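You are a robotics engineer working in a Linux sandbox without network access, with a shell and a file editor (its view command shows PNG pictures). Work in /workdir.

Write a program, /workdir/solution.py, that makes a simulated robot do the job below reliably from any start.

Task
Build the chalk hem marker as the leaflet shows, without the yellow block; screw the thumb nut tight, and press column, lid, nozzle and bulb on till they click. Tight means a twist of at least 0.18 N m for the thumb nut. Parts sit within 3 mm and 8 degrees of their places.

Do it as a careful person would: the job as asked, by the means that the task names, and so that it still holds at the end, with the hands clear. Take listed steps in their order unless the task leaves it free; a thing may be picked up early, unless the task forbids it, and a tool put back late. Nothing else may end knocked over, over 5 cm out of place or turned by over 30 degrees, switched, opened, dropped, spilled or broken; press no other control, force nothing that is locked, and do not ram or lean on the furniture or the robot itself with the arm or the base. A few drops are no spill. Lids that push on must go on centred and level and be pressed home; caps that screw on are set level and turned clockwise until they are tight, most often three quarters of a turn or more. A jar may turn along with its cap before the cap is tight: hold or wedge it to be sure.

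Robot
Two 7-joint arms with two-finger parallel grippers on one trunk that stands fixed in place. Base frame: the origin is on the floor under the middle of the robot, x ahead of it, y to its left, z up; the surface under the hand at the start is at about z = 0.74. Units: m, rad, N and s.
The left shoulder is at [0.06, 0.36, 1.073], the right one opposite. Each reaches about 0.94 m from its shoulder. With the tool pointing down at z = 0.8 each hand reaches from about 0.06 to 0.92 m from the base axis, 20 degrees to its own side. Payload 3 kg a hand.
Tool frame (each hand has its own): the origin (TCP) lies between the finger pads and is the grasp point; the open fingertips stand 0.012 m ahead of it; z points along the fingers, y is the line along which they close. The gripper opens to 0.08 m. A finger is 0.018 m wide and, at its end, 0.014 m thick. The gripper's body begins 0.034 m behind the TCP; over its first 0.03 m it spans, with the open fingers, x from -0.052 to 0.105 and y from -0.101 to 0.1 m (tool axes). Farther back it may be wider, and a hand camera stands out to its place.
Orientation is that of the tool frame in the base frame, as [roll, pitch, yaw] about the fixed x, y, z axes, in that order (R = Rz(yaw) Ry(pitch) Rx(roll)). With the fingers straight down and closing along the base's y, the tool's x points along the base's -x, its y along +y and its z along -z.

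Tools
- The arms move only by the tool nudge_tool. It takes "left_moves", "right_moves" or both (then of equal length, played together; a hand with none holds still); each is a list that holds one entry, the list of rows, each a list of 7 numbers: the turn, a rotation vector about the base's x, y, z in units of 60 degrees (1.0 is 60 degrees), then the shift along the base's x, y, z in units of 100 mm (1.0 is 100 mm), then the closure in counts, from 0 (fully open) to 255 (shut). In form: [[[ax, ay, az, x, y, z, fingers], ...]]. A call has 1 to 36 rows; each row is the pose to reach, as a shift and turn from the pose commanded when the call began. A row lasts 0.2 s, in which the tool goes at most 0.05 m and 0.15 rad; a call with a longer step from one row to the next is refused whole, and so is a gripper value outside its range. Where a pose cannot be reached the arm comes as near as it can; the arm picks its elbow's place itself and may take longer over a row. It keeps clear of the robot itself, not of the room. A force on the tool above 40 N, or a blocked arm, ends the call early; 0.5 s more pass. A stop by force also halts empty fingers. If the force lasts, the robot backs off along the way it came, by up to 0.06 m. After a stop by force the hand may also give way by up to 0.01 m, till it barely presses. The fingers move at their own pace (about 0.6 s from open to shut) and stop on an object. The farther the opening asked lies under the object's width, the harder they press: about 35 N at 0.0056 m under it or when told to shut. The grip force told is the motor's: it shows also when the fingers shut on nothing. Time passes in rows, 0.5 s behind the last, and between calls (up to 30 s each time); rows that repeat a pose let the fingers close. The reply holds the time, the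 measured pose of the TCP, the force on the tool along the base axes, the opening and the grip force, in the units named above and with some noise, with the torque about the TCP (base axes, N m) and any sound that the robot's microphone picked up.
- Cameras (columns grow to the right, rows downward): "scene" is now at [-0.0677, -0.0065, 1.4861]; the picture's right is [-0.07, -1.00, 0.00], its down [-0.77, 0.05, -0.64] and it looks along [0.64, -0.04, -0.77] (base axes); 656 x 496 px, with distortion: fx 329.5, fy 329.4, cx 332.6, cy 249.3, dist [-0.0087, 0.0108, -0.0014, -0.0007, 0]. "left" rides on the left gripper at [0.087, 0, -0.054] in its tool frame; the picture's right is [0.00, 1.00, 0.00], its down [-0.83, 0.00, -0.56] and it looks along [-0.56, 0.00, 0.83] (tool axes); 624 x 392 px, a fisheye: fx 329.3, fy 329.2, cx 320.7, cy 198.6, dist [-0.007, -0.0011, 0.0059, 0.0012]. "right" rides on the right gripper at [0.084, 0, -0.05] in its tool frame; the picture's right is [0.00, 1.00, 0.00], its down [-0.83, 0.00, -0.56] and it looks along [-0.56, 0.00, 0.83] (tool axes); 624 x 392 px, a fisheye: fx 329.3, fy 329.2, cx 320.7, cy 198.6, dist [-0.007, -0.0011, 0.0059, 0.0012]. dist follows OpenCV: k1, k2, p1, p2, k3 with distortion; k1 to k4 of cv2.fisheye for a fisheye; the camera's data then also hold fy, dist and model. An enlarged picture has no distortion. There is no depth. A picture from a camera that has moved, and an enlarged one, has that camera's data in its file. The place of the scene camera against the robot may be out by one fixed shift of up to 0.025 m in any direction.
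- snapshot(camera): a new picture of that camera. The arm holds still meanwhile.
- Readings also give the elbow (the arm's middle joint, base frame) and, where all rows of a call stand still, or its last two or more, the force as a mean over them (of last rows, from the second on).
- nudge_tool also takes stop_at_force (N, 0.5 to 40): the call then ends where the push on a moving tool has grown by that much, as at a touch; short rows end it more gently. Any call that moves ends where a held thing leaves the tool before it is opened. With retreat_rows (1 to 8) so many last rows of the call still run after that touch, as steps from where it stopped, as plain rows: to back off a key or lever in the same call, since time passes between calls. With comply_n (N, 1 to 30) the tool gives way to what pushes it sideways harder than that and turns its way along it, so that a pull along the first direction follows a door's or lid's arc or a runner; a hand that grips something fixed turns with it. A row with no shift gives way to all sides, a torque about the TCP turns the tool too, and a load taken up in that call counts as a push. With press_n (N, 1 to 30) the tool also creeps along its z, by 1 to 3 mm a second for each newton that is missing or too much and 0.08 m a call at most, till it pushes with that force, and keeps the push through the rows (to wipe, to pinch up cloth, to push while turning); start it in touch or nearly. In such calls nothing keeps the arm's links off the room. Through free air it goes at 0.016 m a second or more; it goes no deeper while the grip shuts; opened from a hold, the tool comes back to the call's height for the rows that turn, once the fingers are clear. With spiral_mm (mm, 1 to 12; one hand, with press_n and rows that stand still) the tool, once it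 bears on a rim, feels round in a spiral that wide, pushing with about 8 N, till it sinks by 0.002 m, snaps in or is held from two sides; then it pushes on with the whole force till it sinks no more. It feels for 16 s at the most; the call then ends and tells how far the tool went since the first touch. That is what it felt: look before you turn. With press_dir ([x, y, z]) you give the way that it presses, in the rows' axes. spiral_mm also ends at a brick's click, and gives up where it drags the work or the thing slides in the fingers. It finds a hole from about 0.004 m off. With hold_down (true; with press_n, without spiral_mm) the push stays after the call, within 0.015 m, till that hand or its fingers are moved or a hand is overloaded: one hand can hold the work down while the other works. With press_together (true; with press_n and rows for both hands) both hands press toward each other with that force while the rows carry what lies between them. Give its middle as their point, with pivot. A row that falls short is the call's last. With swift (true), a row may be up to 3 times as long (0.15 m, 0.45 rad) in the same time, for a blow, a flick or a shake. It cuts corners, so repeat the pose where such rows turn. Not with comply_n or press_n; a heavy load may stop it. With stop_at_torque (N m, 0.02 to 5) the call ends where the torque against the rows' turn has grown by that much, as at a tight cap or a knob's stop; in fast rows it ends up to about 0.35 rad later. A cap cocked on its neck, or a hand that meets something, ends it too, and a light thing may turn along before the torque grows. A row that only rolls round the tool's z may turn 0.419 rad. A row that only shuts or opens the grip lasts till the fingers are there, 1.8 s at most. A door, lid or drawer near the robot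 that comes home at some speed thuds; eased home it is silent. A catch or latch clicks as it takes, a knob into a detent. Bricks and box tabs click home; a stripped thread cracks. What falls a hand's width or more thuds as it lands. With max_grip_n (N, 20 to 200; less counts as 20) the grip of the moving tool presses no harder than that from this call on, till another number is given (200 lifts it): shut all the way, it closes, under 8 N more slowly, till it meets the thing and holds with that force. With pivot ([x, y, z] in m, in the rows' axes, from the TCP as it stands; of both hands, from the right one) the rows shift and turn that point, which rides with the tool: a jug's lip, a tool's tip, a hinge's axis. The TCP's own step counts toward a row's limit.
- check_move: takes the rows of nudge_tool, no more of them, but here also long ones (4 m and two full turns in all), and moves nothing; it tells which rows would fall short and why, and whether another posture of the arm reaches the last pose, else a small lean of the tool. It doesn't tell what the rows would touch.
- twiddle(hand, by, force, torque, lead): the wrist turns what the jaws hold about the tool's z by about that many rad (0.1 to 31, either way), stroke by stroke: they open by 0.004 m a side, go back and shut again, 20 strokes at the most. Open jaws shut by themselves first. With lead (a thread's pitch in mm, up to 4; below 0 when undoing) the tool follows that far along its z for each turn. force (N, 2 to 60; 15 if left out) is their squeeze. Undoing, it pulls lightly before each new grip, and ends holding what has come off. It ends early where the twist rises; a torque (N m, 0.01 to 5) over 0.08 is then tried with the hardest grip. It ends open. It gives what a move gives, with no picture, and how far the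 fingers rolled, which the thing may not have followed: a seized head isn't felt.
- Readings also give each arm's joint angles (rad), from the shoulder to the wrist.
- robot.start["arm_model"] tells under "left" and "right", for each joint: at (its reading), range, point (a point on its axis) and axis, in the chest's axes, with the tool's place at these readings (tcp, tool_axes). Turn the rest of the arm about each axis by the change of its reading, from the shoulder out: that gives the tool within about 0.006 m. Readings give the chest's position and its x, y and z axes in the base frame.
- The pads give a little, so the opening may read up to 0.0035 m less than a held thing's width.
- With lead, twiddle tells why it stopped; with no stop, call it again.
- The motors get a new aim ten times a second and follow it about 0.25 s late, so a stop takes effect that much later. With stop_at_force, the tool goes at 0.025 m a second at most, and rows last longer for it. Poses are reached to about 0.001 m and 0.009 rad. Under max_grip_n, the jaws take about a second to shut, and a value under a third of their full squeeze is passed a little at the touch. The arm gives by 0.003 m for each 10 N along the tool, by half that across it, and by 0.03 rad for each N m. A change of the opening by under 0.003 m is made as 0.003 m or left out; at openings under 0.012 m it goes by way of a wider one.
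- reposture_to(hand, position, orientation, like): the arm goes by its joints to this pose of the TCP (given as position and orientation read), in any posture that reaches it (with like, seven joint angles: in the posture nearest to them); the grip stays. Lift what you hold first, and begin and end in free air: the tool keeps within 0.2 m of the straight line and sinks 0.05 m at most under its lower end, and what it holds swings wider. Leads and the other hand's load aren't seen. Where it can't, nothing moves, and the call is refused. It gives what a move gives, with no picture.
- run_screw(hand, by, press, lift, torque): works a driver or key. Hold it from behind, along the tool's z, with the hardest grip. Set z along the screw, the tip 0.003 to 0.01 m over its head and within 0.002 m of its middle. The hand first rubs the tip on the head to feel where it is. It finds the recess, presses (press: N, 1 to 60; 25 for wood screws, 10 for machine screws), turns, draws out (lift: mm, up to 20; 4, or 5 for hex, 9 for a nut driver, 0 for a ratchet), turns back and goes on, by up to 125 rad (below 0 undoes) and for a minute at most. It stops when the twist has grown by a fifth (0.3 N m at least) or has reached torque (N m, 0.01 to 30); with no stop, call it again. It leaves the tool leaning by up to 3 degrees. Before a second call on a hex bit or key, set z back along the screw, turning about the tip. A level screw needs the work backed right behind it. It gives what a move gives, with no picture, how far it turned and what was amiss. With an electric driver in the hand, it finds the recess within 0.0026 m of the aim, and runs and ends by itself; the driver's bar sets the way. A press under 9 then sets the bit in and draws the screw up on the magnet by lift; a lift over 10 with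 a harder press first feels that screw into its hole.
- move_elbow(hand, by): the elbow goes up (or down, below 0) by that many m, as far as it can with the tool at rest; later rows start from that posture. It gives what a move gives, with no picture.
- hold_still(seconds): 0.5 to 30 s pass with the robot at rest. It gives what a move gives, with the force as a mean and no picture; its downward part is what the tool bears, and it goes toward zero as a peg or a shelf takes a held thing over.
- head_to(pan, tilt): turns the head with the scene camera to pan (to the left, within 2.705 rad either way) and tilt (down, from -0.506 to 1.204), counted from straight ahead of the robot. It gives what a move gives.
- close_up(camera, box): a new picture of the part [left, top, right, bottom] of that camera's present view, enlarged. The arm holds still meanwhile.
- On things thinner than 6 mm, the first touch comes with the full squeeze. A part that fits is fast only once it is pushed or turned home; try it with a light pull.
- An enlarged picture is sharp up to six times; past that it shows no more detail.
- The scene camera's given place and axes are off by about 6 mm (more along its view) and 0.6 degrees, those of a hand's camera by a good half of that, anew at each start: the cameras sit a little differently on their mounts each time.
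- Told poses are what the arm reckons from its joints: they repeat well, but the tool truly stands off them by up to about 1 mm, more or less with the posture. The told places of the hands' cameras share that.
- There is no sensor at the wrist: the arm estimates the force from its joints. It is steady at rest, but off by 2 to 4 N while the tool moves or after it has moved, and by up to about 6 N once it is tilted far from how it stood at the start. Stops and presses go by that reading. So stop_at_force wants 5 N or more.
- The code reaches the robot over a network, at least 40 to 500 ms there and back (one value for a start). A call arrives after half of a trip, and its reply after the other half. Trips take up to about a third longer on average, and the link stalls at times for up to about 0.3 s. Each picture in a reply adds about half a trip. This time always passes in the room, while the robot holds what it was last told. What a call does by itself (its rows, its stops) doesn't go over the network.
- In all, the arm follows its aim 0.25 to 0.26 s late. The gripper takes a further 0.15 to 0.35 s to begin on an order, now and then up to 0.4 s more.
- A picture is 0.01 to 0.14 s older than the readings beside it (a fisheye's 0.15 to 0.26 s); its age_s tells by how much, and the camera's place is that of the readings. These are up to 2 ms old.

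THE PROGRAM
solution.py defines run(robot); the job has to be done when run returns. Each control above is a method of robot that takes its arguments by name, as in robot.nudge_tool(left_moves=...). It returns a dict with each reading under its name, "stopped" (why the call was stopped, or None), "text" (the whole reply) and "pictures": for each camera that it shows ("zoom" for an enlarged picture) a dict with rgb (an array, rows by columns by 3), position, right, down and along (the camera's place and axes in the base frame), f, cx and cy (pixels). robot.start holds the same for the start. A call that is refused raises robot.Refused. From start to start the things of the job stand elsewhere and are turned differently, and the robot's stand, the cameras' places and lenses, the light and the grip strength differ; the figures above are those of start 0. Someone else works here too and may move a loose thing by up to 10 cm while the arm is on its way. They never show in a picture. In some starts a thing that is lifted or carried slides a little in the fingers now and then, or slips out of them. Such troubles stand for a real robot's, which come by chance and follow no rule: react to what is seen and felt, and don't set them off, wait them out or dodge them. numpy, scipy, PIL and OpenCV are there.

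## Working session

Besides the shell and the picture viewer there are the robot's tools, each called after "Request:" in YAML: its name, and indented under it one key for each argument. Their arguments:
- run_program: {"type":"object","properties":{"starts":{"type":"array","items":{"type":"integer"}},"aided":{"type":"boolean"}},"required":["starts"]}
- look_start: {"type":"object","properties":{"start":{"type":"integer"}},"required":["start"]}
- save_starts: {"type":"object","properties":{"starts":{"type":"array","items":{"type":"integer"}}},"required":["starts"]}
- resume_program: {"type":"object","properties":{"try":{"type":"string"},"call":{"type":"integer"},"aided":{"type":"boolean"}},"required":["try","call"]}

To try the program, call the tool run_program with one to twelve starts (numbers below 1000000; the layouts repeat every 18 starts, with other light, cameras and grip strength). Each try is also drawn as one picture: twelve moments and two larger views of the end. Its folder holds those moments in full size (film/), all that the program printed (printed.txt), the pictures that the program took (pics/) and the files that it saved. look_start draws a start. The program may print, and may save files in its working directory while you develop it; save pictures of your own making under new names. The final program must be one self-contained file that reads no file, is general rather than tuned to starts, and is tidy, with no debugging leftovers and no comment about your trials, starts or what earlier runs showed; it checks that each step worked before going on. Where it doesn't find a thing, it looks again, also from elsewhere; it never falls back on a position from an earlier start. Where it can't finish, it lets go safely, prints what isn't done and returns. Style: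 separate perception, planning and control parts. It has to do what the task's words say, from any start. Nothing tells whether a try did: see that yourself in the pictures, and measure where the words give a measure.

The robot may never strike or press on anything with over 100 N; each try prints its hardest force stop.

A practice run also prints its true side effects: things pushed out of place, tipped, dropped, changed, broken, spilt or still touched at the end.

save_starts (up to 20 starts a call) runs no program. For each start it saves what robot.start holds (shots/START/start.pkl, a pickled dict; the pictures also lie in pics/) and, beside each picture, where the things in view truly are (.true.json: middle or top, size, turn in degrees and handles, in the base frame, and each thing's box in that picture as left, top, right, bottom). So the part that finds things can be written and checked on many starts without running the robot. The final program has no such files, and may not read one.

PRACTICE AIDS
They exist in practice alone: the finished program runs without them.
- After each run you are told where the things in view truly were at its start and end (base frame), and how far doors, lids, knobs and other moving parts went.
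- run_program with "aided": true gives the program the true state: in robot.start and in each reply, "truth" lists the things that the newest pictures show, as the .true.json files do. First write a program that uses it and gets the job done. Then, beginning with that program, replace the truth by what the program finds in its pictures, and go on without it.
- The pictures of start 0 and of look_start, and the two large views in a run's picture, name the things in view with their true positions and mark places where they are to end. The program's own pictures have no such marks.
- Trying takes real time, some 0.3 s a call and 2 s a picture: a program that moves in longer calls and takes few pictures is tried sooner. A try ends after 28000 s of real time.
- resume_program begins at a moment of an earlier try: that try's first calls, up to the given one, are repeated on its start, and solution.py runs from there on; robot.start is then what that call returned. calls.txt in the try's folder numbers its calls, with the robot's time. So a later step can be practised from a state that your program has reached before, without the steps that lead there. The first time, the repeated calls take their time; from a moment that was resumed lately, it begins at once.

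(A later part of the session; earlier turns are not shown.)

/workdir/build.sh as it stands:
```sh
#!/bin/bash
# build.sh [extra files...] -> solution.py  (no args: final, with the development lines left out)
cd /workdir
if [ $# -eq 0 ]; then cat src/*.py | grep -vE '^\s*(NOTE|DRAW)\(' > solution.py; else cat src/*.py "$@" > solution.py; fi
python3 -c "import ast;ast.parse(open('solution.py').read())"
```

```bash
cd /workdir; ./build.sh; awk 'length>120' solution.py; diff final_v1.py solution.py | head -230; grep -nE "NOTE|DRAW|DELTA|EXTRA|open\(|pickle|truth" solution.py | head
```

```text
858,859c858,859
< def attitudes(name):
<     """The rotations in which a part can rest on a level top, in steps of yaw; upright ones first."""
---
> def attitudes(name, propped=False):
>     """The rotations in which a part can rest on a level top, or propped up, in steps of yaw; upright ones first."""
866,867c866,870
<     downs = [-Z]
<     for down in planes[stable[np.argsort(depth[stable])], :3]:
---
>     downs, faces = [-Z], planes[stable[np.argsort(depth[stable])], :3]
>     if propped:
>         slants = np.linspace(0, np.pi, 9)
>         faces = np.r_[faces, [(x, y, -np.cos(slant)) for slant in slants for x, y in disc(np.sin(slant), 16)]]
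>     for down in faces:
908c911
<     if matches.count < 15 or seen.sum() < 0.15 * len(pick):
---
>     if matches.count < 15 or seen.sum() <= 0.15 * len(pick):
989a993,999
>     def guess(self, name, rotation, pixel, height):
>         """The pose in which a part that rests at a height has its colour at a pixel, and the middle of that colour."""
>         shape = SHAPES[name]
>         tinted = rotation @ shape.points[shape.point_colours == COLOURS.index(MAIN_COLOUR[name])].mean(0)
>         spot = self.view.at_height(pixel, height + tinted[2] - (shape.corners @ rotation[2]).min())
>         return frame(spot - tinted, rotation), spot
> 
993d1002
<         tinted = shape.points[shape.point_colours == COLOURS.index(MAIN_COLOUR[name])].mean(0)
995,997c1004,1005
<             height = (rotation @ tinted)[2] - (shape.corners @ rotation[2]).min()
<             spot = self.view.at_height(pixel, world.board[2, 3] + height)
<             tips = [np.eye(3)]
---
>             pose, spot = self.guess(name, rotation, pixel, world.board[2, 3])
>             yield pose
1003,1005c1011,1012
<                 tips += [turn(angle * hinge) for angle in np.arange(most, 6 * DEG, -14 * DEG)]
<             for tip in tips:
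<                 yield frame(spot - tip @ rotation @ tinted, tip @ rotation)
---
>                 for angle in np.arange(most, 6 * DEG, -14 * DEG):
>                     yield turned(pose, turn(angle * hinge), spot)
1007c1014
<                 spot = self.view.at_height(pixel, top[2, 3] + height)
---
>                 pose, spot = self.guess(name, rotation, pixel, top[2, 3])
1009c1016
<                     yield frame(spot - rotation @ tinted, rotation)
---
>                     yield pose
1108c1115,1135
< SIGHTED, SURE = 0.35, 0.65      # scores from which a part counts as seen, and as seen well
---
> class ProppedFinder(Finder):
>     """Looks for parts that lean or lie on other things, and so may have any attitude."""
> 
>     def guesses(self, name, pixel):
>         for rotation in attitudes(name, True):
>             yield self.guess(name, rotation, pixel, self.world.board[2, 3])[0]
> 
>     def grounded(self, name, pose):
>         return pose, 1.0
> 
>     def fitted(self, name, pose):
>         """A free fit, which counts only as far as the part is in full view and above the ground."""
>         view, found = self.view, fit_freely(name, pose, self.view, self.world)
>         points = carry(found.pose, SHAPES[name].probes)
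>         shown = view.inside(view.project(points)) & ~hidden(view.camera[:3, 3], points, self.known + view.hand_bodies)
>         lowest = self.world.over_ground(points).min()
>         score = found.score * ramp(shown.mean(), 0.5, 0.85) * ramp(lowest, -6 * MM, -3 * MM)
>         return Sighting(name, found.pose, score, score)
> 
> 
> SIGHTED, FAIR, SURE = 0.35, 0.5, 0.65       # scores from which a part counts as seen, fairly seen and well seen
1124a1152,1161
> def or_propped(name, sighting, view, world, focus):
>     """A Sighting of a resting part, or if that is poor, a good one of the part propped up; else None."""
>     score = sighting.score if sighting else 0
>     if score < FAIR:
>         other = ProppedFinder(view, world, focus).search([name]).get(name)
>         if other and other.score > SURE:
>             return other
>     return sighting if score > SIGHTED else None
> 
> 
1127c1164,1165
<     finder = Finder(view, world.without([name]), world.middle(name))
---
>     scene = view, world.without([name]), world.middle(name)
>     finder = Finder(*scene)
1132c1170
<     return best if best.score > SIGHTED else None
---
>     return or_propped(name, best, *scene)
1416c1454
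< FINGERTIP = 0.012   # how far their tips stand ahead of the TCP
---
> FINGERTIP = 0.013   # how far ahead of the TCP their tips touch a thing
2173a2212
>         """Opens the fingers, or shuts them till they press; waits for them if they are late."""
2175c2214,2217
<         self.follow([self.aim], settle=1, max_grip_n=squeeze)
---
>         for _ in range(3):
>             self.follow([self.aim], settle=1, max_grip_n=squeeze)
>             if self.gap > opening - 3.5 * MM if opening else self.reading("finger_force") > 2:
>                 break
2199a2242,2250
>     def move_world(self, motion):
>         """Corrects all that was seen, and the place from which the scene camera saw it."""
>         self.world.move(motion)
>         self.scene.mount = motion @ self.scene.mount
> 
>     def readiest(self):
>         """Both arms; one that is out already comes first."""
>         return sorted(self.arms.values(), key=lambda arm: arm.parked)
> 
2317c2368
<         world.move(motion)
---
>         self.rig.move_world(motion)
2319d2369
<         self.rig.scene.mount = motion @ self.rig.scene.mount
2361c2411
<                 lead = Finder(view, world, spot).search([name]).get(name)
---
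>                 lead = or_propped(name, Finder(view, world, spot).search([name]).get(name), view, world, spot)
2387c2437
<         if not pair or max(sighting.score for sighting in pair) < 0.5:
---
>         if not pair or max(sighting.score for sighting in pair) < FAIR:
2392c2442
<         agree = other.score > 0.5 and apart(name, best.pose, other.pose) < 5 * MM
---
>         agree = other.score > FAIR and apart(name, best.pose, other.pose) < 5 * MM
2458c2508
<             if guide.support < 0.5:
---
>             if guide.support < FAIR:
2544a2595
> NUT_HOLD = 3.5 * MM     # how far the fingertips stay over the sleeve, whose corners stand out from the nut
2704c2755
<     def hover_over(self, name, height, opening, yaws=ANY_YAW, without=()):
---
>     def hover_over(self, name, height, opening, yaws=ANY_YAW, without=(), arms=None):
2707c2758
<         for arm in sorted(self.rig.arms.values(), key=lambda arm: arm.parked):
---
>         for arm in arms or self.rig.readiest():
2714a2766,2781
>     def gauge_height(self):
>         """Touches the base with each hand, and brings the world to the height that they feel."""
>         errors = []
>         for arm in self.rig.readiest():
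>             try:
>                 _, pose = self.hover_over("base", BASE_TOP * MM, 0, without=["base"], arms=[arm])
>             except Trouble:
>                 continue
>             arm.glide(shifted(pose, 8 * MM * Z), 0.01)
>             if arm.creep(shifted(pose, -8 * MM * Z), 6, 1 * MM):
>                 errors.append((arm.tool - pose)[2, 3])
>             arm.glide(shifted(pose, 0.04 * Z))
>         errors = [error for error in errors if abs(error) < 6 * MM]
>         if errors:
>             self.rig.move_world(frame(np.mean(errors) * Z))
> 
2737c2804
<         arm, pose = self.hover_over(step.name, 2.5 * MM, NUT_GAP)
---
>         arm, pose = self.hover_over(step.name, NUT_HOLD, NUT_GAP)
2794c2861,2862
< TRIES = 8       # how often a piece of work is begun anew
---
> TRIES = 8                                       # how often a piece of work is begun anew
> SETBACKS = Trouble, ValueError, cv2.error       # a fit may also fail in its sums, where a picture shows too little
2805a2874
>         self.persist(self.handler.gauge_height, self.lookout.refresh)
2834c2903
<             except Trouble as trouble:
---
>             except SETBACKS as trouble:
2885c2954
<             except Trouble as trouble:
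---
>             except SETBACKS as trouble:
2901c2970
<     except Trouble as trouble:
---
>     except SETBACKS as trouble:
336:    def in_the_open(self, points):
1505:        above = self.world.in_the_open(carry(pose, box_corners(boxes))).min()
1524:        return (np.minimum(nearest, self.world.in_the_open(balls)) - LIMB_BALLS[:, 2]).min()
1772:        costs[index[world.in_the_open(corners).min(1) < margin]] = np.inf
```

```bash
cd /workdir; cp solution.py final_v2.py; rm -rf src_v2; cp -r src src_v2
```

```text
(no output)
```

Request:
run_program:
  starts: [110,111,112,113,114,115,116,117,118,119]

```text
start 110: the program ran to its end; ended at 898 s after 429 calls; force stops 0; side effects: none; picture: runs/029_start110/film.png
truly, at the start (base frame, m): hem marker base middle [0.636, -0.081, 0.763], turned -89.0 degrees; blue gauge block middle [0.678, 0.329, 0.76], turned 32.0 degrees; red gauge block middle [0.467, 0.247, 0.756], turned -9.0 degrees; marker carriage middle [0.527, -0.257, 0.764], turned 87.0 degrees; top sleeve middle [0.456, 0.035, 0.76], turned 172.0 degrees; chalk jar middle [0.443, -0.179, 0.77], turned -24.0 degrees; chalk sieve middle [0.61, -0.406, 0.755], turned 23.0 degrees; feed pipe middle [0.5, -0.382, 0.759], turned 3.0 degrees; scale column middle [0.684, 0.07, 0.811], turned -89.0 degrees; thumb nut middle [0.589, 0.267, 0.754], turned 96.0 degrees; jar lid middle [0.595, -0.462, 0.756], turned 11.0 degrees; fan nozzle middle [0.732, -0.329, 0.76], turned 106.0 degrees; puffer bulb middle [0.489, -0.055, 0.766], turned -154.0 degrees; yellow gauge block middle [0.683, 0.16, 0.759], turned -79.0 degrees; hem marker work board middle [0.596, -0.081, 0.75], turned -89.0 degrees
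truly, at the end (base frame, m): hem marker base middle [0.636, -0.081, 0.763], turned -90.0 degrees; blue gauge block middle [0.648, -0.13, 0.795], turned -90.0 degrees; red gauge block middle [0.648, -0.129, 0.816], turned 90.0 degrees; marker carriage middle [0.638, -0.083, 0.838], turned -90.0 degrees; top sleeve middle [0.648, -0.13, 0.864], turned 90.0 degrees; chalk jar middle [0.653, -0.086, 0.849], turned 56.0 degrees; chalk sieve middle [0.653, -0.086, 0.86], turned -28.0 degrees; feed pipe middle [0.633, -0.086, 0.879], turned 91.0 degrees; scale column middle [0.648, -0.129, 0.826], turned -90.0 degrees; thumb nut middle [0.648, -0.129, 0.88], turned 177.0 degrees; jar lid middle [0.653, -0.086, 0.87], turned 2.0 degrees; fan nozzle middle [0.599, -0.085, 0.853], turned -91.0 degrees; puffer bulb middle [0.653, -0.037, 0.856], turned 143.0 degrees; yellow gauge block middle [0.683, 0.16, 0.759], turned -79.0 degrees
Looking again: the part slipped out of the left hand.
The hem marker is built.

start 111: the program ran to its end; ended at 985 s after 426 calls; force stops 0; side effects: none; picture: runs/029_start111/film.png
truly, at the start (base frame, m): hem marker base middle [0.533, 0.01, 0.763], turned -90.0 degrees; blue gauge block middle [0.416, 0.26, 0.763], turned -3.0 degrees; red gauge block middle [0.637, 0.242, 0.756], turned -152.0 degrees; marker carriage middle [0.374, 0.009, 0.764], turned -14.0 degrees; top sleeve middle [0.334, 0.127, 0.76], turned -58.0 degrees; chalk jar middle [0.565, -0.176, 0.77], turned 137.0 degrees; chalk sieve middle [0.653, -0.229, 0.755], turned 88.0 degrees; feed pipe middle [0.47, -0.35, 0.759], turned 88.0 degrees; scale column middle [0.583, 0.161, 0.811], turned -90.0 degrees; thumb nut middle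 [0.327, 0.241, 0.752], turned -46.0 degrees; jar lid middle [0.678, -0.283, 0.747], turned -127.0 degrees; fan nozzle middle [0.367, -0.322, 0.76], turned 90.0 degrees; puffer bulb middle [0.634, -0.175, 0.766], turned -76.0 degrees; yellow gauge block middle [0.582, 0.251, 0.759], turned -80.0 degrees; hem marker leaflet middle [0.828, 0.026, 0.873], turned -78.0 degrees; hem marker work board middle [0.493, 0.01, 0.75], turned -90.0 degrees
truly, at the end (base frame, m): hem marker base middle [0.533, 0.01, 0.763], turned -90.0 degrees; blue gauge block middle [0.544, -0.038, 0.795], turned 0.0 degrees; red gauge block middle [0.544, -0.038, 0.816], turned 90.0 degrees; marker carriage middle [0.534, 0.008, 0.838], turned -91.0 degrees; top sleeve middle [0.545, -0.038, 0.864], turned -1.0 degrees; chalk jar middle [0.548, 0.006, 0.849], turned -164.0 degrees; chalk sieve middle [0.549, 0.006, 0.86], turned 95.0 degrees; feed pipe middle [0.529, 0.006, 0.879], turned 90.0 degrees; scale column middle [0.545, -0.038, 0.826], turned 180.0 degrees; thumb nut middle [0.545, -0.038, 0.88], turned 112.0 degrees; jar lid middle [0.548, 0.006, 0.87], turned 144.0 degrees; fan nozzle middle [0.495, 0.007, 0.853], turned -90.0 degrees; puffer bulb middle [0.549, 0.054, 0.856], turned 124.0 degrees; yellow gauge block middle [0.582, 0.251, 0.759], turned -80.0 degrees
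Looking again: the part slipped out of the left hand.
The hem marker is built.

start 112: the program ran to its end; ended at 837 s after 379 calls; force stops 0; side effects: none; picture: runs/029_start112/film.png
truly, at the start (base frame, m): hem marker base middle [0.583, -0.05, 0.763], turned -91.0 degrees; blue gauge block middle [0.674, 0.311, 0.763], turned 129.0 degrees; red gauge block middle [0.565, 0.168, 0.756], turned 99.0 degrees; marker carriage middle [0.419, -0.07, 0.764], turned 157.0 degrees; top sleeve middle [0.394, 0.065, 0.76], turned -103.0 degrees; chalk jar middle [0.53, -0.166, 0.77], turned -122.0 degrees; chalk sieve middle [0.589, -0.368, 0.755], turned 57.0 degrees; feed pipe middle [0.508, -0.348, 0.759], turned -8.0 degrees; scale column middle [0.637, 0.099, 0.811], turned -91.0 degrees; thumb nut middle [0.713, 0.194, 0.753], turned 40.0 degrees; jar lid middle [0.433, -0.424, 0.756], turned -71.0 degrees; fan nozzle middle [0.503, -0.426, 0.76], turned -158.0 degrees; puffer bulb middle [0.698, 0.12, 0.766], turned -91.0 degrees; yellow gauge block middle [0.638, 0.189, 0.759], turned -81.0 degrees; hem marker work board middle [0.543, -0.05, 0.75], turned -91.0 degrees; hem marker leaflet middle [0.877, -0.001, 0.873], turned -96.0 degrees
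truly, at the end (base frame, m): hem marker base middle [0.582, -0.052, 0.763], turned -93.0 degrees; blue gauge block middle [0.591, -0.1, 0.795], turned -4.0 degrees; red gauge block middle [0.591, -0.1, 0.816], turned -4.0 degrees; marker carriage middle [0.584, -0.054, 0.838], turned -94.0 degrees; top sleeve middle [0.591, -0.101, 0.864], turned 176.0 degrees; chalk jar middle [0.599, -0.056, 0.849], turned -67.0 degrees; chalk sieve middle [0.598, -0.055, 0.86], turned -164.0 degrees; feed pipe middle [0.579, -0.055, 0.879], turned -93.0 degrees; scale column middle [0.591, -0.1, 0.826], turned 176.0 degrees; thumb nut middle [0.591, -0.1, 0.88], turned -80.0 degrees; jar lid middle [0.599, -0.056, 0.87], turned -14.0 degrees; fan nozzle middle [0.545, -0.053, 0.852], turned -94.0 degrees; puffer bulb middle [0.602, -0.009, 0.856], turned 94.0 degrees; yellow gauge block middle [0.638, 0.189, 0.759], turned -81.0 degrees
The hem marker is built.

start 113: the program ran to its end; ended at 981 s after 423 calls; force stops 0; side effects: none; picture: runs/029_start113/film.png
truly, at the start (base frame, m): hem marker base middle [0.735, 0.06, 0.763], turned -90.0 degrees; blue gauge block middle [0.572, 0.281, 0.763], turned -38.0 degrees; red gauge block middle [0.794, 0.41, 0.756], turned -148.0 degrees; marker carriage middle [0.581, 0.148, 0.764], turned -87.0 degrees; top sleeve middle [0.829, 0.12, 0.76], turned 20.0 degrees; chalk jar middle [0.545, -0.084, 0.77], turned -156.0 degrees; chalk sieve middle [0.658, -0.268, 0.755], turned 115.0 degrees; feed pipe middle [0.86, -0.175, 0.755], turned 165.0 degrees; scale column middle [0.785, 0.21, 0.811], turned -90.0 degrees; thumb nut middle [0.761, 0.357, 0.754], turned 140.0 degrees; jar lid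 middle [0.737, -0.327, 0.756], turned 14.0 degrees; fan nozzle middle [0.659, -0.17, 0.76], turned -74.0 degrees; puffer bulb middle [0.846, -0.073, 0.766], turned 102.0 degrees; hem marker work board middle [0.695, 0.06, 0.75], turned -90.0 degrees; yellow gauge block middle [0.785, 0.3, 0.759], turned -80.0 degrees
truly, at the end (base frame, m): hem marker base middle [0.734, 0.058, 0.763], turned -89.0 degrees; blue gauge block middle [0.747, 0.011, 0.795], turned -179.0 degrees; red gauge block middle [0.747, 0.011, 0.816], turned 91.0 degrees; marker carriage middle [0.736, 0.056, 0.838], turned -89.0 degrees; top sleeve middle [0.747, 0.01, 0.864], turned 91.0 degrees; chalk jar middle [0.75, 0.054, 0.849], turned -173.0 degrees; chalk sieve middle [0.75, 0.054, 0.86], turned 27.0 degrees; feed pipe middle [0.73, 0.053, 0.879], turned 90.0 degrees; scale column middle [0.747, 0.01, 0.826], turned 1.0 degrees; thumb nut middle [0.747, 0.01, 0.88], turned 109.0 degrees; jar lid middle [0.75, 0.054, 0.87], turned 77.0 degrees; fan nozzle middle [0.697, 0.054, 0.852], turned -89.0 degrees; puffer bulb middle [0.75, 0.102, 0.856], turned 131.0 degrees; yellow gauge block middle [0.785, 0.3, 0.759], turned -80.0 degrees
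Looking again: the part slipped out of the left hand.
The hem marker is built.

start 114: the program ran to its end; ended at 973 s after 401 calls; force stops 0; side effects: none; picture: runs/029_start114/film.png
truly, at the start (base frame, m): hem marker base middle [0.676, -0.076, 0.763], turned -23.0 degrees; blue gauge block middle [0.533, 0.297, 0.763], turned 23.0 degrees; red gauge block middle [0.545, 0.346, 0.756], turned -140.0 degrees; marker carriage middle [0.493, 0.044, 0.764], turned -89.0 degrees; top sleeve middle [0.555, 0.16, 0.76], turned -102.0 degrees; chalk jar middle [0.467, -0.193, 0.765], turned -116.0 degrees; chalk sieve middle [0.824, -0.246, 0.746], turned -27.0 degrees; feed pipe middle [0.514, -0.336, 0.759], turned 125.0 degrees; scale column middle [0.735, 0.11, 0.811], turned -90.0 degrees; thumb nut middle [0.76, 0.337, 0.754], turned 107.0 degrees; jar lid middle [0.62, -0.307, 0.756], turned 39.0 degrees; fan nozzle middle [0.587, -0.447, 0.758], turned -78.0 degrees; puffer bulb middle [0.859, -0.225, 0.757], turned 180.0 degrees; yellow gauge block middle [0.735, 0.2, 0.759], turned -80.0 degrees; hem marker work board middle [0.645, -0.04, 0.75], turned -90.0 degrees
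truly, at the end (base frame, m): hem marker base middle [0.677, -0.076, 0.763], turned -22.0 degrees; blue gauge block middle [0.726, -0.083, 0.795], turned 67.0 degrees; red gauge block middle [0.726, -0.083, 0.816], turned -22.0 degrees; marker carriage middle [0.68, -0.075, 0.838], turned -23.0 degrees; top sleeve middle [0.727, -0.083, 0.864], turned 67.0 degrees; chalk jar middle [0.687, -0.062, 0.849], turned 22.0 degrees; chalk sieve middle [0.688, -0.062, 0.86], turned 104.0 degrees; feed pipe middle [0.68, -0.081, 0.879], turned -22.0 degrees; scale column middle [0.726, -0.083, 0.826], turned -112.0 degrees; thumb nut middle [0.726, -0.083, 0.88], turned 119.0 degrees; jar lid middle [0.687, -0.062, 0.87], turned -119.0 degrees; fan nozzle middle [0.667, -0.112, 0.853], turned -23.0 degrees; puffer bulb middle [0.643, -0.044, 0.856], turned -112.0 degrees; yellow gauge block middle [0.735, 0.2, 0.759], turned -80.0 degrees
Looking again: the fingers did not close on the bulb.
The hem marker is built.

start 115: the program ran to its end; ended at 980 s after 425 calls; force stops 0; side effects: none; picture: runs/029_start115/film.png
truly, at the start (base frame, m): hem marker base middle [0.563, 0.028, 0.763], turned 33.0 degrees; blue gauge block middle [0.733, 0.172, 0.763], turned -42.0 degrees; red gauge block middle [0.671, 0.244, 0.756], turned -44.0 degrees; marker carriage middle [0.5, -0.19, 0.764], turned 1.0 degrees; top sleeve middle [0.751, 0.007, 0.76], turned 163.0 degrees; chalk jar middle [0.614, -0.21, 0.77], turned 100.0 degrees; chalk sieve middle [0.745, -0.355, 0.755], turned 114.0 degrees; feed pipe middle [0.462, -0.262, 0.755], turned 98.0 degrees; scale column middle [0.687, 0.106, 0.811], turned -87.0 degrees; thumb nut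 middle [0.592, 0.222, 0.754], turned 83.0 degrees; jar lid middle [0.501, -0.382, 0.756], turned -25.0 degrees; fan nozzle middle [0.626, -0.353, 0.76], turned 73.0 degrees; puffer bulb middle [0.746, 0.11, 0.766], turned -38.0 degrees; yellow gauge block middle [0.682, 0.196, 0.759], turned -77.0 degrees; hem marker work board middle [0.605, -0.049, 0.75], turned -87.0 degrees; hem marker leaflet middle [0.931, -0.153, 0.873], turned -88.0 degrees
truly, at the end (base frame, m): hem marker base middle [0.562, 0.028, 0.763], turned 33.0 degrees; blue gauge block middle [0.596, 0.064, 0.795], turned -57.0 degrees; red gauge block middle [0.596, 0.064, 0.816], turned 34.0 degrees; marker carriage middle [0.563, 0.031, 0.838], turned 33.0 degrees; top sleeve middle [0.596, 0.064, 0.864], turned -147.0 degrees; chalk jar middle [0.557, 0.044, 0.849], turned 131.0 degrees; chalk sieve middle [0.557, 0.044, 0.86], turned -25.0 degrees; feed pipe middle [0.568, 0.028, 0.879], turned -148.0 degrees; scale column middle [0.596, 0.065, 0.826], turned -57.0 degrees; thumb nut middle [0.596, 0.064, 0.88], turned 112.0 degrees; jar lid middle [0.557, 0.044, 0.87], turned 10.0 degrees; fan nozzle middle [0.586, -0.001, 0.852], turned 34.0 degrees; puffer bulb middle [0.517, 0.018, 0.856], turned -175.0 degrees; yellow gauge block middle [0.682, 0.196, 0.759], turned -77.0 degrees
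Looking again: the part slipped out of the left hand.
Looking again: the jar is not where it was.
Looking again: the part slipped out of the right hand.
The hem marker is built.

start 116: the program ran to its end; ended at 217 s after 114 calls; force stops 0; side effects: none; picture: runs/029_start116/film.png
truly, at the start (base frame, m): hem marker base middle [0.621, 0.062, 0.763], turned 103.0 degrees; blue gauge block middle [0.501, 0.322, 0.763], turned -2.0 degrees; red gauge block middle [0.737, 0.478, 0.756], turned 61.0 degrees; marker carriage middle [0.499, 0.116, 0.764], turned -90.0 degrees; top sleeve middle [0.438, 0.276, 0.76], turned 136.0 degrees; chalk jar middle [0.773, 0.1, 0.765], turned -174.0 degrees; chalk sieve middle [0.562, -0.217, 0.755], turned 131.0 degrees; feed pipe middle [0.621, -0.183, 0.759], turned -169.0 degrees; scale column middle [0.685, 0.26, 0.811], turned -90.0 degrees; thumb nut middle [0.482, 0.407, 0.754], turned 45.0 degrees; jar lid middle [0.557, -0.277, 0.756], turned 113.0 degrees; fan nozzle middle [0.503, -0.23, 0.76], turned -21.0 degrees; puffer bulb middle [0.771, -0.01, 0.759], turned 69.0 degrees; hem marker work board middle [0.595, 0.11, 0.75], turned -90.0 degrees; yellow gauge block middle [0.685, 0.35, 0.759], turned -80.0 degrees
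truly, at the end (base frame, m): hem marker base middle [0.621, 0.062, 0.763], turned 103.0 degrees; blue gauge block middle [0.501, 0.322, 0.763], turned -2.0 degrees; red gauge block middle [0.737, 0.478, 0.756], turned 61.0 degrees; marker carriage middle [0.499, 0.116, 0.764], turned -90.0 degrees; top sleeve middle [0.438, 0.276, 0.76], turned 136.0 degrees; chalk jar middle [0.773, 0.1, 0.765], turned -174.0 degrees; chalk sieve middle [0.562, -0.217, 0.755], turned 131.0 degrees; feed pipe middle [0.621, -0.183, 0.759], turned -169.0 degrees; scale column middle [0.685, 0.26, 0.811], turned -90.0 degrees; thumb nut middle [0.482, 0.407, 0.754], turned 45.0 degrees; jar lid middle [0.557, -0.277, 0.756], turned 113.0 degrees; fan nozzle middle [0.503, -0.23, 0.76], turned -21.0 degrees; puffer bulb middle [0.771, -0.01, 0.759], turned 69.0 degrees; yellow gauge block middle [0.685, 0.35, 0.759], turned -80.0 degrees; hem marker leaflet middle [0.934, 0.188, 0.873], turned -96.0 degrees
Looking again: the right hand finds no way to where it is needed.
Looking again: the right hand finds no way to where it is needed.
Looking again: the right hand finds no way to where it is needed.
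Looking again: the right hand finds no way to where it is needed.
Looking again: the right hand finds no way to where it is needed.
Looking again: the right hand finds no way to where it is needed.
Looking again: the right hand finds no way to where it is needed.
Giving up: the right hand finds no way to where it is needed.
Not done; not fitted: column, blue block, red block, carriage, sleeve, nut, jar, sieve, lid, nozzle, pipe, bulb.

start 117: the program ran to its end; ended at 889 s after 393 calls; force stops 0; side effects: none; picture: runs/029_start117/film.png
truly, at the start (base frame, m): hem marker base middle [0.585, -0.04, 0.763], turned -90.0 degrees; blue gauge block middle [0.529, 0.263, 0.763], turned -15.0 degrees; red gauge block middle [0.715, 0.197, 0.753], turned 158.0 degrees; marker carriage middle [0.692, -0.036, 0.764], turned -88.0 degrees; top sleeve middle [0.388, 0.094, 0.76], turned -159.0 degrees; chalk jar middle [0.669, -0.166, 0.77], turned -35.0 degrees; chalk sieve middle [0.56, -0.432, 0.755], turned 98.0 degrees; feed pipe middle [0.629, -0.376, 0.759], turned 28.0 degrees; scale column middle [0.635, 0.11, 0.811], turned -90.0 degrees; thumb nut middle [0.412, 0.215, 0.754], turned -82.0 degrees; jar lid middle [0.45, -0.365, 0.756], turned 28.0 degrees; fan nozzle middle [0.563, -0.313, 0.76], turned -2.0 degrees; puffer bulb middle [0.446, -0.029, 0.766], turned -5.0 degrees; yellow gauge block middle [0.635, 0.2, 0.759], turned -80.0 degrees; hem marker leaflet middle [0.862, 0.015, 0.873], turned -87.0 degrees; hem marker work board middle [0.545, -0.04, 0.75], turned -90.0 degrees
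truly, at the end (base frame, m): hem marker base middle [0.585, -0.041, 0.763], turned -89.0 degrees; blue gauge block middle [0.599, -0.089, 0.795], turned -89.0 degrees; red gauge block middle [0.598, -0.089, 0.816], turned 91.0 degrees; marker carriage middle [0.588, -0.043, 0.838], turned -89.0 degrees; top sleeve middle [0.599, -0.089, 0.864], turned -179.0 degrees; chalk jar middle [0.603, -0.045, 0.849], turned -31.0 degrees; feed pipe middle [0.583, -0.044, 0.879], turned 91.0 degrees; scale column middle [0.599, -0.089, 0.826], turned 1.0 degrees; thumb nut middle [0.599, -0.089, 0.88], turned -88.0 degrees; jar lid middle [0.603, -0.045, 0.87], turned -44.0 degrees; fan nozzle middle [0.549, -0.045, 0.853], turned -89.0 degrees; puffer bulb middle [0.602, 0.003, 0.856], turned 83.0 degrees; yellow gauge block middle [0.635, 0.2, 0.759], turned -80.0 degrees
The hem marker is built.

start 118: the program ran to its end; ended at 1987 s after 1546 calls; force stops 0; side effects: none; picture: runs/029_start118/film.png
truly, at the start (base frame, m): hem marker base middle [0.682, 0.047, 0.763], turned -90.0 degrees; blue gauge block middle [0.633, 0.404, 0.763], turned 19.0 degrees; red gauge block middle [0.721, 0.41, 0.756], turned 12.0 degrees; marker carriage middle [0.519, 0.052, 0.764], turned -136.0 degrees; top sleeve middle [0.643, -0.072, 0.76], turned -19.0 degrees; chalk jar middle [0.49, 0.159, 0.77], turned -165.0 degrees; chalk sieve middle [0.673, -0.261, 0.755], turned -10.0 degrees; feed pipe middle [0.504, -0.214, 0.759], turned -66.0 degrees; scale column middle [0.732, 0.197, 0.811], turned -90.0 degrees; thumb nut middle [0.538, 0.333, 0.754], turned 75.0 degrees; jar lid middle [0.799, -0.195, 0.756], turned 36.0 degrees; fan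 nozzle middle [0.723, -0.295, 0.76], turned 168.0 degrees; puffer bulb middle [0.861, 0.067, 0.757], turned 116.0 degrees; yellow gauge block middle [0.732, 0.287, 0.759], turned -80.0 degrees; hem marker work board middle [0.642, 0.047, 0.75], turned -90.0 degrees; hem marker leaflet middle [0.975, -0.019, 0.873], turned -92.0 degrees
truly, at the end (base frame, m): hem marker base middle [0.681, 0.047, 0.763], turned -91.0 degrees; blue gauge block middle [0.692, -0.001, 0.795], turned -92.0 degrees; red gauge block middle [0.692, -0.001, 0.816], turned -92.0 degrees; marker carriage middle [0.685, 0.045, 0.838], turned -94.0 degrees; top sleeve middle [0.693, -0.001, 0.864], turned -94.0 degrees; chalk jar middle [0.49, 0.16, 0.77], turned -165.0 degrees; chalk sieve middle [0.673, -0.261, 0.755], turned -10.0 degrees; feed pipe middle [0.504, -0.214, 0.759], turned -66.0 degrees; scale column middle [0.693, -0.002, 0.826], turned 179.0 degrees; thumb nut middle [0.693, -0.002, 0.881], turned 111.0 degrees; jar lid middle [0.799, -0.195, 0.756], turned 36.0 degrees; fan nozzle middle [0.722, -0.295, 0.76], turned 168.0 degrees; puffer bulb middle [0.523, -0.092, 0.766], turned 164.0 degrees; yellow gauge block middle [0.731, 0.287, 0.759], turned -80.0 degrees
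Looking again: the part slipped out of the left hand.
Looking again: the part slipped out of the left hand.
Looking again: the nut did not get tight.
Looking again: the nut did not get tight.
Looking again: the nut did not get tight.
Looking again: the nut did not get tight.
Looking again: the nut did not get tight.
Giving up: the nut did not get tight.
Not done; not fitted: nut, jar, sieve, lid, nozzle, pipe, bulb.

start 119: the program ran to its end; ended at 765 s after 376 calls; force stops 0; side effects: none; picture: runs/029_start119/film.png
truly, at the start (base frame, m): hem marker base middle [0.585, 0.01, 0.763], turned -90.0 degrees; blue gauge block middle [0.694, 0.239, 0.763], turned -121.0 degrees; red gauge block middle [0.41, 0.296, 0.756], turned -44.0 degrees; marker carriage middle [0.425, 0.023, 0.764], turned -130.0 degrees; top sleeve middle [0.396, -0.08, 0.76], turned -150.0 degrees; chalk jar middle [0.393, -0.173, 0.77], turned -148.0 degrees; chalk sieve middle [0.469, -0.283, 0.755], turned -42.0 degrees; feed pipe middle [0.52, -0.383, 0.755], turned 151.0 degrees; scale column middle [0.635, 0.16, 0.811], turned -90.0 degrees; thumb nut middle [0.564, 0.237, 0.754], turned -19.0 degrees; jar lid middle [0.622, -0.372, 0.756], turned -145.0 degrees; fan nozzle middle [0.534, -0.253, 0.76], turned -84.0 degrees; puffer bulb middle [0.777, -0.002, 0.757], turned -118.0 degrees; yellow gauge block middle [0.635, 0.25, 0.759], turned -80.0 degrees; hem marker work board middle [0.545, 0.01, 0.75], turned -90.0 degrees; hem marker leaflet middle [0.896, -0.014, 0.873], turned -99.0 degrees
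truly, at the end (base frame, m): hem marker base middle [0.581, 0.011, 0.763], turned -91.0 degrees; blue gauge block middle [0.593, -0.038, 0.795], turned 89.0 degrees; red gauge block middle [0.592, -0.037, 0.816], turned 89.0 degrees; marker carriage middle [0.583, 0.008, 0.838], turned -91.0 degrees; top sleeve middle [0.593, -0.038, 0.864], turned 89.0 degrees; chalk jar middle [0.597, 0.006, 0.849], turned -114.0 degrees; feed pipe middle [0.577, 0.006, 0.879], turned -91.0 degrees; scale column middle [0.593, -0.038, 0.826], turned 179.0 degrees; thumb nut middle [0.593, -0.038, 0.88], turned -177.0 degrees; jar lid middle [0.597, 0.006, 0.87], turned -144.0 degrees; fan nozzle middle [0.544, 0.007, 0.853], turned -92.0 degrees; puffer bulb middle [0.599, 0.054, 0.856], turned -169.0 degrees; yellow gauge block middle [0.635, 0.251, 0.759], turned -80.0 degrees
The hem marker is built.
```

```bash
cd /workdir; ls runs/029_start116 runs/029_start116/pics | head -40; cat runs/029_start116/calls.txt | awk '{printf "%s:%s:%s ", $1,$2,$4}' | fold -w 200; echo; cat src/55_route.py
```

```text
runs/029_start116:
calls.txt
film
film.png
pics
printed.txt
solution.py

runs/029_start116/pics:
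000_left.json
000_left.png
000_right.json
000_right.png
000_scene.json
000_scene.png
004_zoom.json
004_zoom.png
005_zoom.json
005_zoom.png
006_zoom.json
006_zoom.png
007_zoom.json
007_zoom.png
008_zoom.json
008_zoom.png
009_zoom.json
009_zoom.png
010_zoom.json
010_zoom.png
011_zoom.json
011_zoom.png
014_zoom.json
014_zoom.png
015_zoom.json
015_zoom.png
016_zoom.json
016_zoom.png
017_zoom.json
017_zoom.png
019_zoom.json
1:2.9:nudge_tool 2:5.7:nudge_tool 3:5.8:close_up 4:7.0:close_up 5:7.1:close_up 6:7.2:close_up 7:7.4:close_up 8:7.5:close_up 9:7.7:close_up 10:7.8:close_up 11:29.3:nudge_tool 12:29.4:close_up 13:29.6:c
lose_up 14:29.7:close_up 15:30.7:close_up 16:34.2:nudge_tool 17:34.7:close_up 18:35.8:close_up 19:35.9:close_up 20:36.1:close_up 21:36.3:close_up 22:36.4:close_up 23:36.6:close_up 24:36.7:close_up 25:
59.0:nudge_tool 26:59.1:close_up 27:59.2:close_up 28:59.4:close_up 29:60.2:close_up 30:63.9:nudge_tool 31:64.3:close_up 32:65.5:close_up 33:65.6:close_up 34:65.7:close_up 35:65.9:close_up 36:66.0:clos
e_up 37:66.2:close_up 38:66.3:close_up 39:87.0:nudge_tool 40:87.1:close_up 41:87.2:close_up 42:87.4:close_up 43:88.2:close_up 44:91.8:nudge_tool 45:92.2:close_up 46:93.3:close_up 47:93.5:close_up 48:9
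3.6:close_up 49:93.7:close_up 50:93.9:close_up 51:94.0:close_up 52:94.2:close_up 53:112.6:nudge_tool 54:112.7:close_up 55:112.8:close_up 56:113.0:close_up 57:113.8:close_up 58:117.3:nudge_tool 59:117.
7:close_up 60:118.8:close_up 61:118.9:close_up 62:119.1:close_up 63:119.2:close_up 64:119.3:close_up 65:119.5:close_up 66:119.6:close_up 67:137.7:nudge_tool 68:137.8:close_up 69:137.9:close_up 70:138.
0:close_up 71:138.8:close_up 72:142.3:nudge_tool 73:142.8:close_up 74:143.7:close_up 75:143.9:close_up 76:144.0:close_up 77:144.2:close_up 78:144.3:close_up 79:144.4:close_up 80:144.6:close_up 81:162.
2:nudge_tool 82:162.3:close_up 83:162.4:close_up 84:162.6:close_up 85:163.2:close_up 86:166.8:nudge_tool 87:167.2:close_up 88:168.2:close_up 89:168.4:close_up 90:168.5:close_up 91:168.7:close_up 92:16
8.8:close_up 93:168.9:close_up 94:169.1:close_up 95:187.0:nudge_tool 96:187.1:close_up 97:187.3:close_up 98:187.4:close_up 99:188.2:close_up 100:191.7:nudge_tool 101:192.1:close_up 102:193.2:close_up 
103:193.3:close_up 104:193.5:close_up 105:193.6:close_up 106:193.7:close_up 107:193.9:close_up 108:194.0:close_up 109:212.4:nudge_tool 110:212.5:close_up 111:212.7:close_up 112:212.8:close_up 113:213.
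5:close_up 114:217.1:nudge_tool 
# =============================================================================
# Planning: routes and viewpoints
# =============================================================================

DOWN = np.diag([-1.0, 1.0, -1.0])     # the tool pointing down, its camera toward the robot
ROW_SHIFT, ROW_TURN = 0.045, 0.14     # the longest steps of a row
CARRY_SHIFT = 0.032                   # and with a part in the hand


def between(start, goal, shares, roll=None):
    """Poses on the straight way from start to goal; roll is the turn about the tool's z on the way."""
    lean = turn_vector(swing(start[:3, 2], goal[:3, 2]))
    if roll is None:
        roll = short_roll(start, goal)
    return [frame(start[:3, 3] + s * (goal[:3, 3] - start[:3, 3]), turn(s * lean) @ start[:3, :3] @ turn(s * roll * Z))
            for s in shares]


def short_roll(start, goal):
    rest = (swing(start[:3, 2], goal[:3, 2]) @ start[:3, :3]).T @ goal[:3, :3]
    return np.arctan2(rest[1, 0], rest[0, 0])


def straight(start, goal, step=ROW_SHIFT):
    """Rows from start to goal."""
    angle = np.hypot(angle_between(start[:3, 2], goal[:3, 2]), short_roll(start, goal))
    rows = int(np.ceil(max(np.linalg.norm(goal[:3, 3] - start[:3, 3]) / step, angle / ROW_TURN - 0.03, 1e-6)))
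    return between(start, goal, np.arange(1, rows + 1) / rows)


def eased(start, rows):
    """The rows with the first and the last at half speed."""
    first = between(start, rows[0], [0.5]) + rows
    return first[:-1] + between(first[-2], first[-1], [0.5, 1])


def plan_route(model, joints, start, goal, obstacles, gap, cargo=None):
    """Rows that take the tool up, across and down to the goal clear of everything, or None.

    A part is carried slowly and no higher than need be, so that it would not fall far.
    """
    bearings = [np.arctan2(*(pose[:2, 3] - model.shoulder[:2])[::-1]) for pose in (start, goal)]
    wanted = model.roll_sign * (model.solve(goal)[0][0, 6] - joints[6]) - (bearings[1] - bearings[0])
    roll = short_roll(start, goal)
    roll += 2 * np.pi * np.round((wanted - roll) / (2 * np.pi))
    angle = np.hypot(roll, angle_between(start[:3, 2], goal[:3, 2]))
    distance = np.linalg.norm((goal - start)[:2, 3])
    ends = min(min(obstacles.room(pose, gap, cargo)) for pose in (start, goal))
    margin = min(0.018 if cargo else 0.028, max(0.8 * ends, 0.3 * (distance + 0.1 * angle)))
    step, lowest = CARRY_SHIFT if cargo else ROW_SHIFT, min(start[2, 3], goal[2, 3])

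    def clear(pose, least):
        return min(obstacles.room(pose, gap, cargo)) >= least

    def lifted(pose, height):
        return shifted(pose, (height - pose[2, 3]) * Z)

    def righted(pose, share):
        return turned(pose, turn(share * turn_vector(swing(pose[:3, 2], unit(0.15 * X - Z)))), pose[:3, 3])

    for detour, rise, righting in ((0, 0, 0), (0, 0, 1), (0, 0.05, 1), (0.4, 0, 0), (0.4, 0.08, 1), (0.7, 0.15, 1)):
        bow = detour * (np.r_[model.shoulder[:2] + (0.42, 0), 0] - (start + goal)[:3, 3] / 2) * (1, 1, 0)
        length = distance + np.pi * np.linalg.norm(bow)
        shares = np.linspace(0, 1, int(np.ceil(max(length / (0.8 * step), angle / ROW_TURN, 1))) + 1)
        track = [righted(shifted(pose, swell * bow), righting * min(1.5 * swell, 1))
                 for swell, pose in zip(np.sin(np.pi * shares), between(start, goal, shares, roll))]
        levels = [(lowest if cargo else pose[2, 3]) + rise + np.arange(0, 0.3, 0.01) for pose in track]
        floors = np.array([next((z for z in heights if clear(lifted(pose, z), margin)), heights[-1])
                           for pose, heights in zip(track, levels)])
        floors[[0, -1]] = np.maximum(floors[[0, -1]], (start[2, 3], goal[2, 3]))
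        slope = (1.2 if cargo else 0.6) * max(length, 0.1 * angle)
        heights = (floors - slope * np.abs(shares[:, None] - shares)).max(1)
        corners = [start] + [lifted(pose, z) for pose, z in zip(track, heights)] + [goal]
        rows = [row for a, b in zip(corners, corners[1:]) if not np.allclose(a, b, atol=1e-4)
                for row in straight(a, b, step)]
        rows = eased(start, rows or [goal])
        if all(clear(row, min(0.7 * ends, 4 * MM)) for row in rows):
            solved, comfort = model.solve(rows)
            if comfort.min() > -0.1 and obstacles.limb_room(model, solved) > 8 * MM:
                return rows
    return None


def plan_view(model, mount, tool, target, distance, obstacles, bodies, gap, avoid=(), slant=34 * DEG, margin=0.025):
    """A tool pose from which the hand's camera sees the target, or None.

    The view is about slant off the vertical, and comes from another side than the directions to avoid.
    """
    poses, costs = [], []
    for yaw, pitch, stretch in itertools.product(np.arange(0, 360, 20) * DEG, np.array([-25, -12, 0, 12, 25]) * DEG,
                                                 (1.0, 1.3, 1.7)):
        rotation = turn(yaw * Z) @ turn(pitch * Y) @ DOWN
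        along = rotation @ mount[:3, 2]
        pose = frame(target - distance * stretch * along - rotation @ mount[:3, 3], rotation)
        crowding = sum(ramp(angle_between(along, other), 50 * DEG, 0) for other in avoid)
        way = np.linalg.norm(pose[:3, 3] - tool[:3, 3]) + 0.1 * abs(short_roll(tool, pose))
        poses.append(pose)
        costs.append(way + 0.5 * abs(angle_between(along, -Z) - slant) + 0.6 * (stretch - 1) + 1.5 * crowding)
    joints, comfort = model.solve(poses)
    for k in np.argsort(np.array(costs) + 0.8 * ramp(comfort, 0.6, 0.1) + model.distrust(np.array(poses))):
        if comfort[k] < 0.1 or min(*obstacles.room(poses[k], gap), obstacles.limb_room(model, joints[k])) < margin:
            continue
        if not hidden(carry(poses[k], mount[:3, 3]), target[None], bodies)[0]:
            return poses[k]
    return None


def plan_sight(model, mount, hover, spots, obstacles, bodies, gap, cargo):
    """The pose near a hovering one from which the hand's camera best sees some spots, past what the hand holds."""
    back, side = unit(np.cross(Z, hover[:3, 1])), hover[:3, 1]
    options = []
    for x, y, z in itertools.product((12, 30, 55, 0), (0, 30, -30, 60, -60), (0, 20)):
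        shift = (x * back + y * side + z * Z) * MM
        pose = shifted(hover, shift)
        camera = pose @ mount
        local = carry(inverse(camera), spots)
        unseen = hidden(camera[:3, 3], spots, bodies + hand_bodies(pose, gap) + [(cargo[0], pose @ cargo[1])]) \
            | np.any(np.abs(local[:, :2]) > local[:, 2:] * (1.1, 0.75), 1)
        options.append((np.linalg.norm(shift - 8 * MM * back) + 0.15 * unseen.mean(), pose))
    for _, pose in sorted(options, key=lambda option: option[0]):
        if min(obstacles.room(pose, gap, cargo)) > 4 * MM and model.posture(pose)[1] > 0:
            return pose
    return hover


def plan_upright(model, tool, position, yaws, obstacles, gap):
    """A pose with the fingers straight down at a position, at the yaw nearest the tool's that has room; or None."""
    poses = np.array([frame(position, turn(yaw * Z) @ DOWN) for yaw in yaws])
    comfort = model.solve(poses)[1]
    for k in np.argsort([abs(short_roll(tool, pose)) for pose in poses] + 3 * ramp(comfort, 0.3, 0)):
        if comfort[k] > 0 and min(obstacles.room(poses[k], gap)) > 1 * MM:
            return poses[k]
    return None
```

View /workdir/runs/029_start116/film.png

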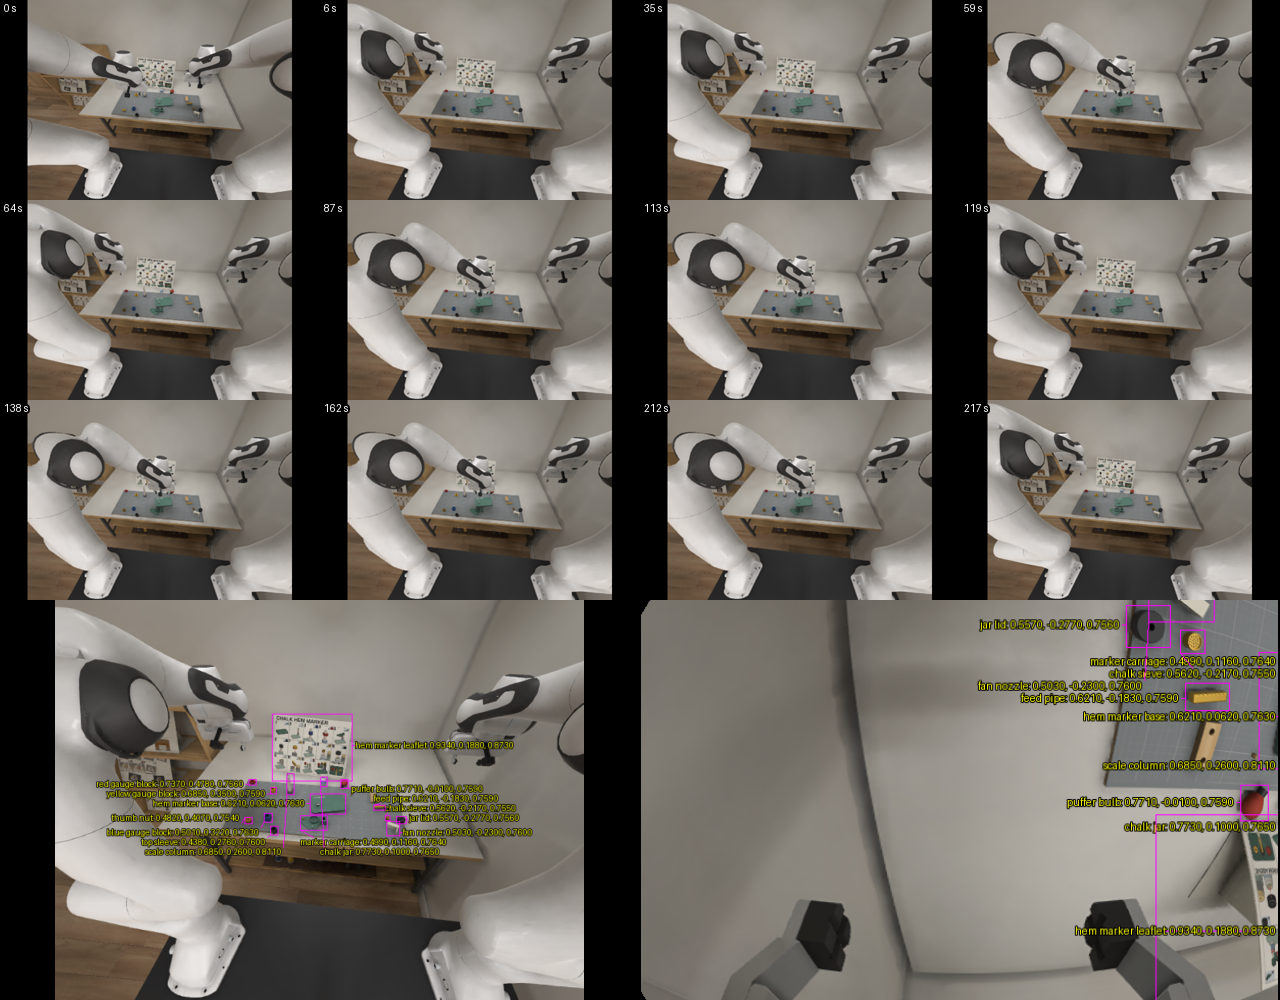

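Request:
save_starts:
  starts: [116]

```text
shots/116: start.pkl, pics/000_scene.true.json, pics/000_right.true.json, pics/000_left.true.json
```

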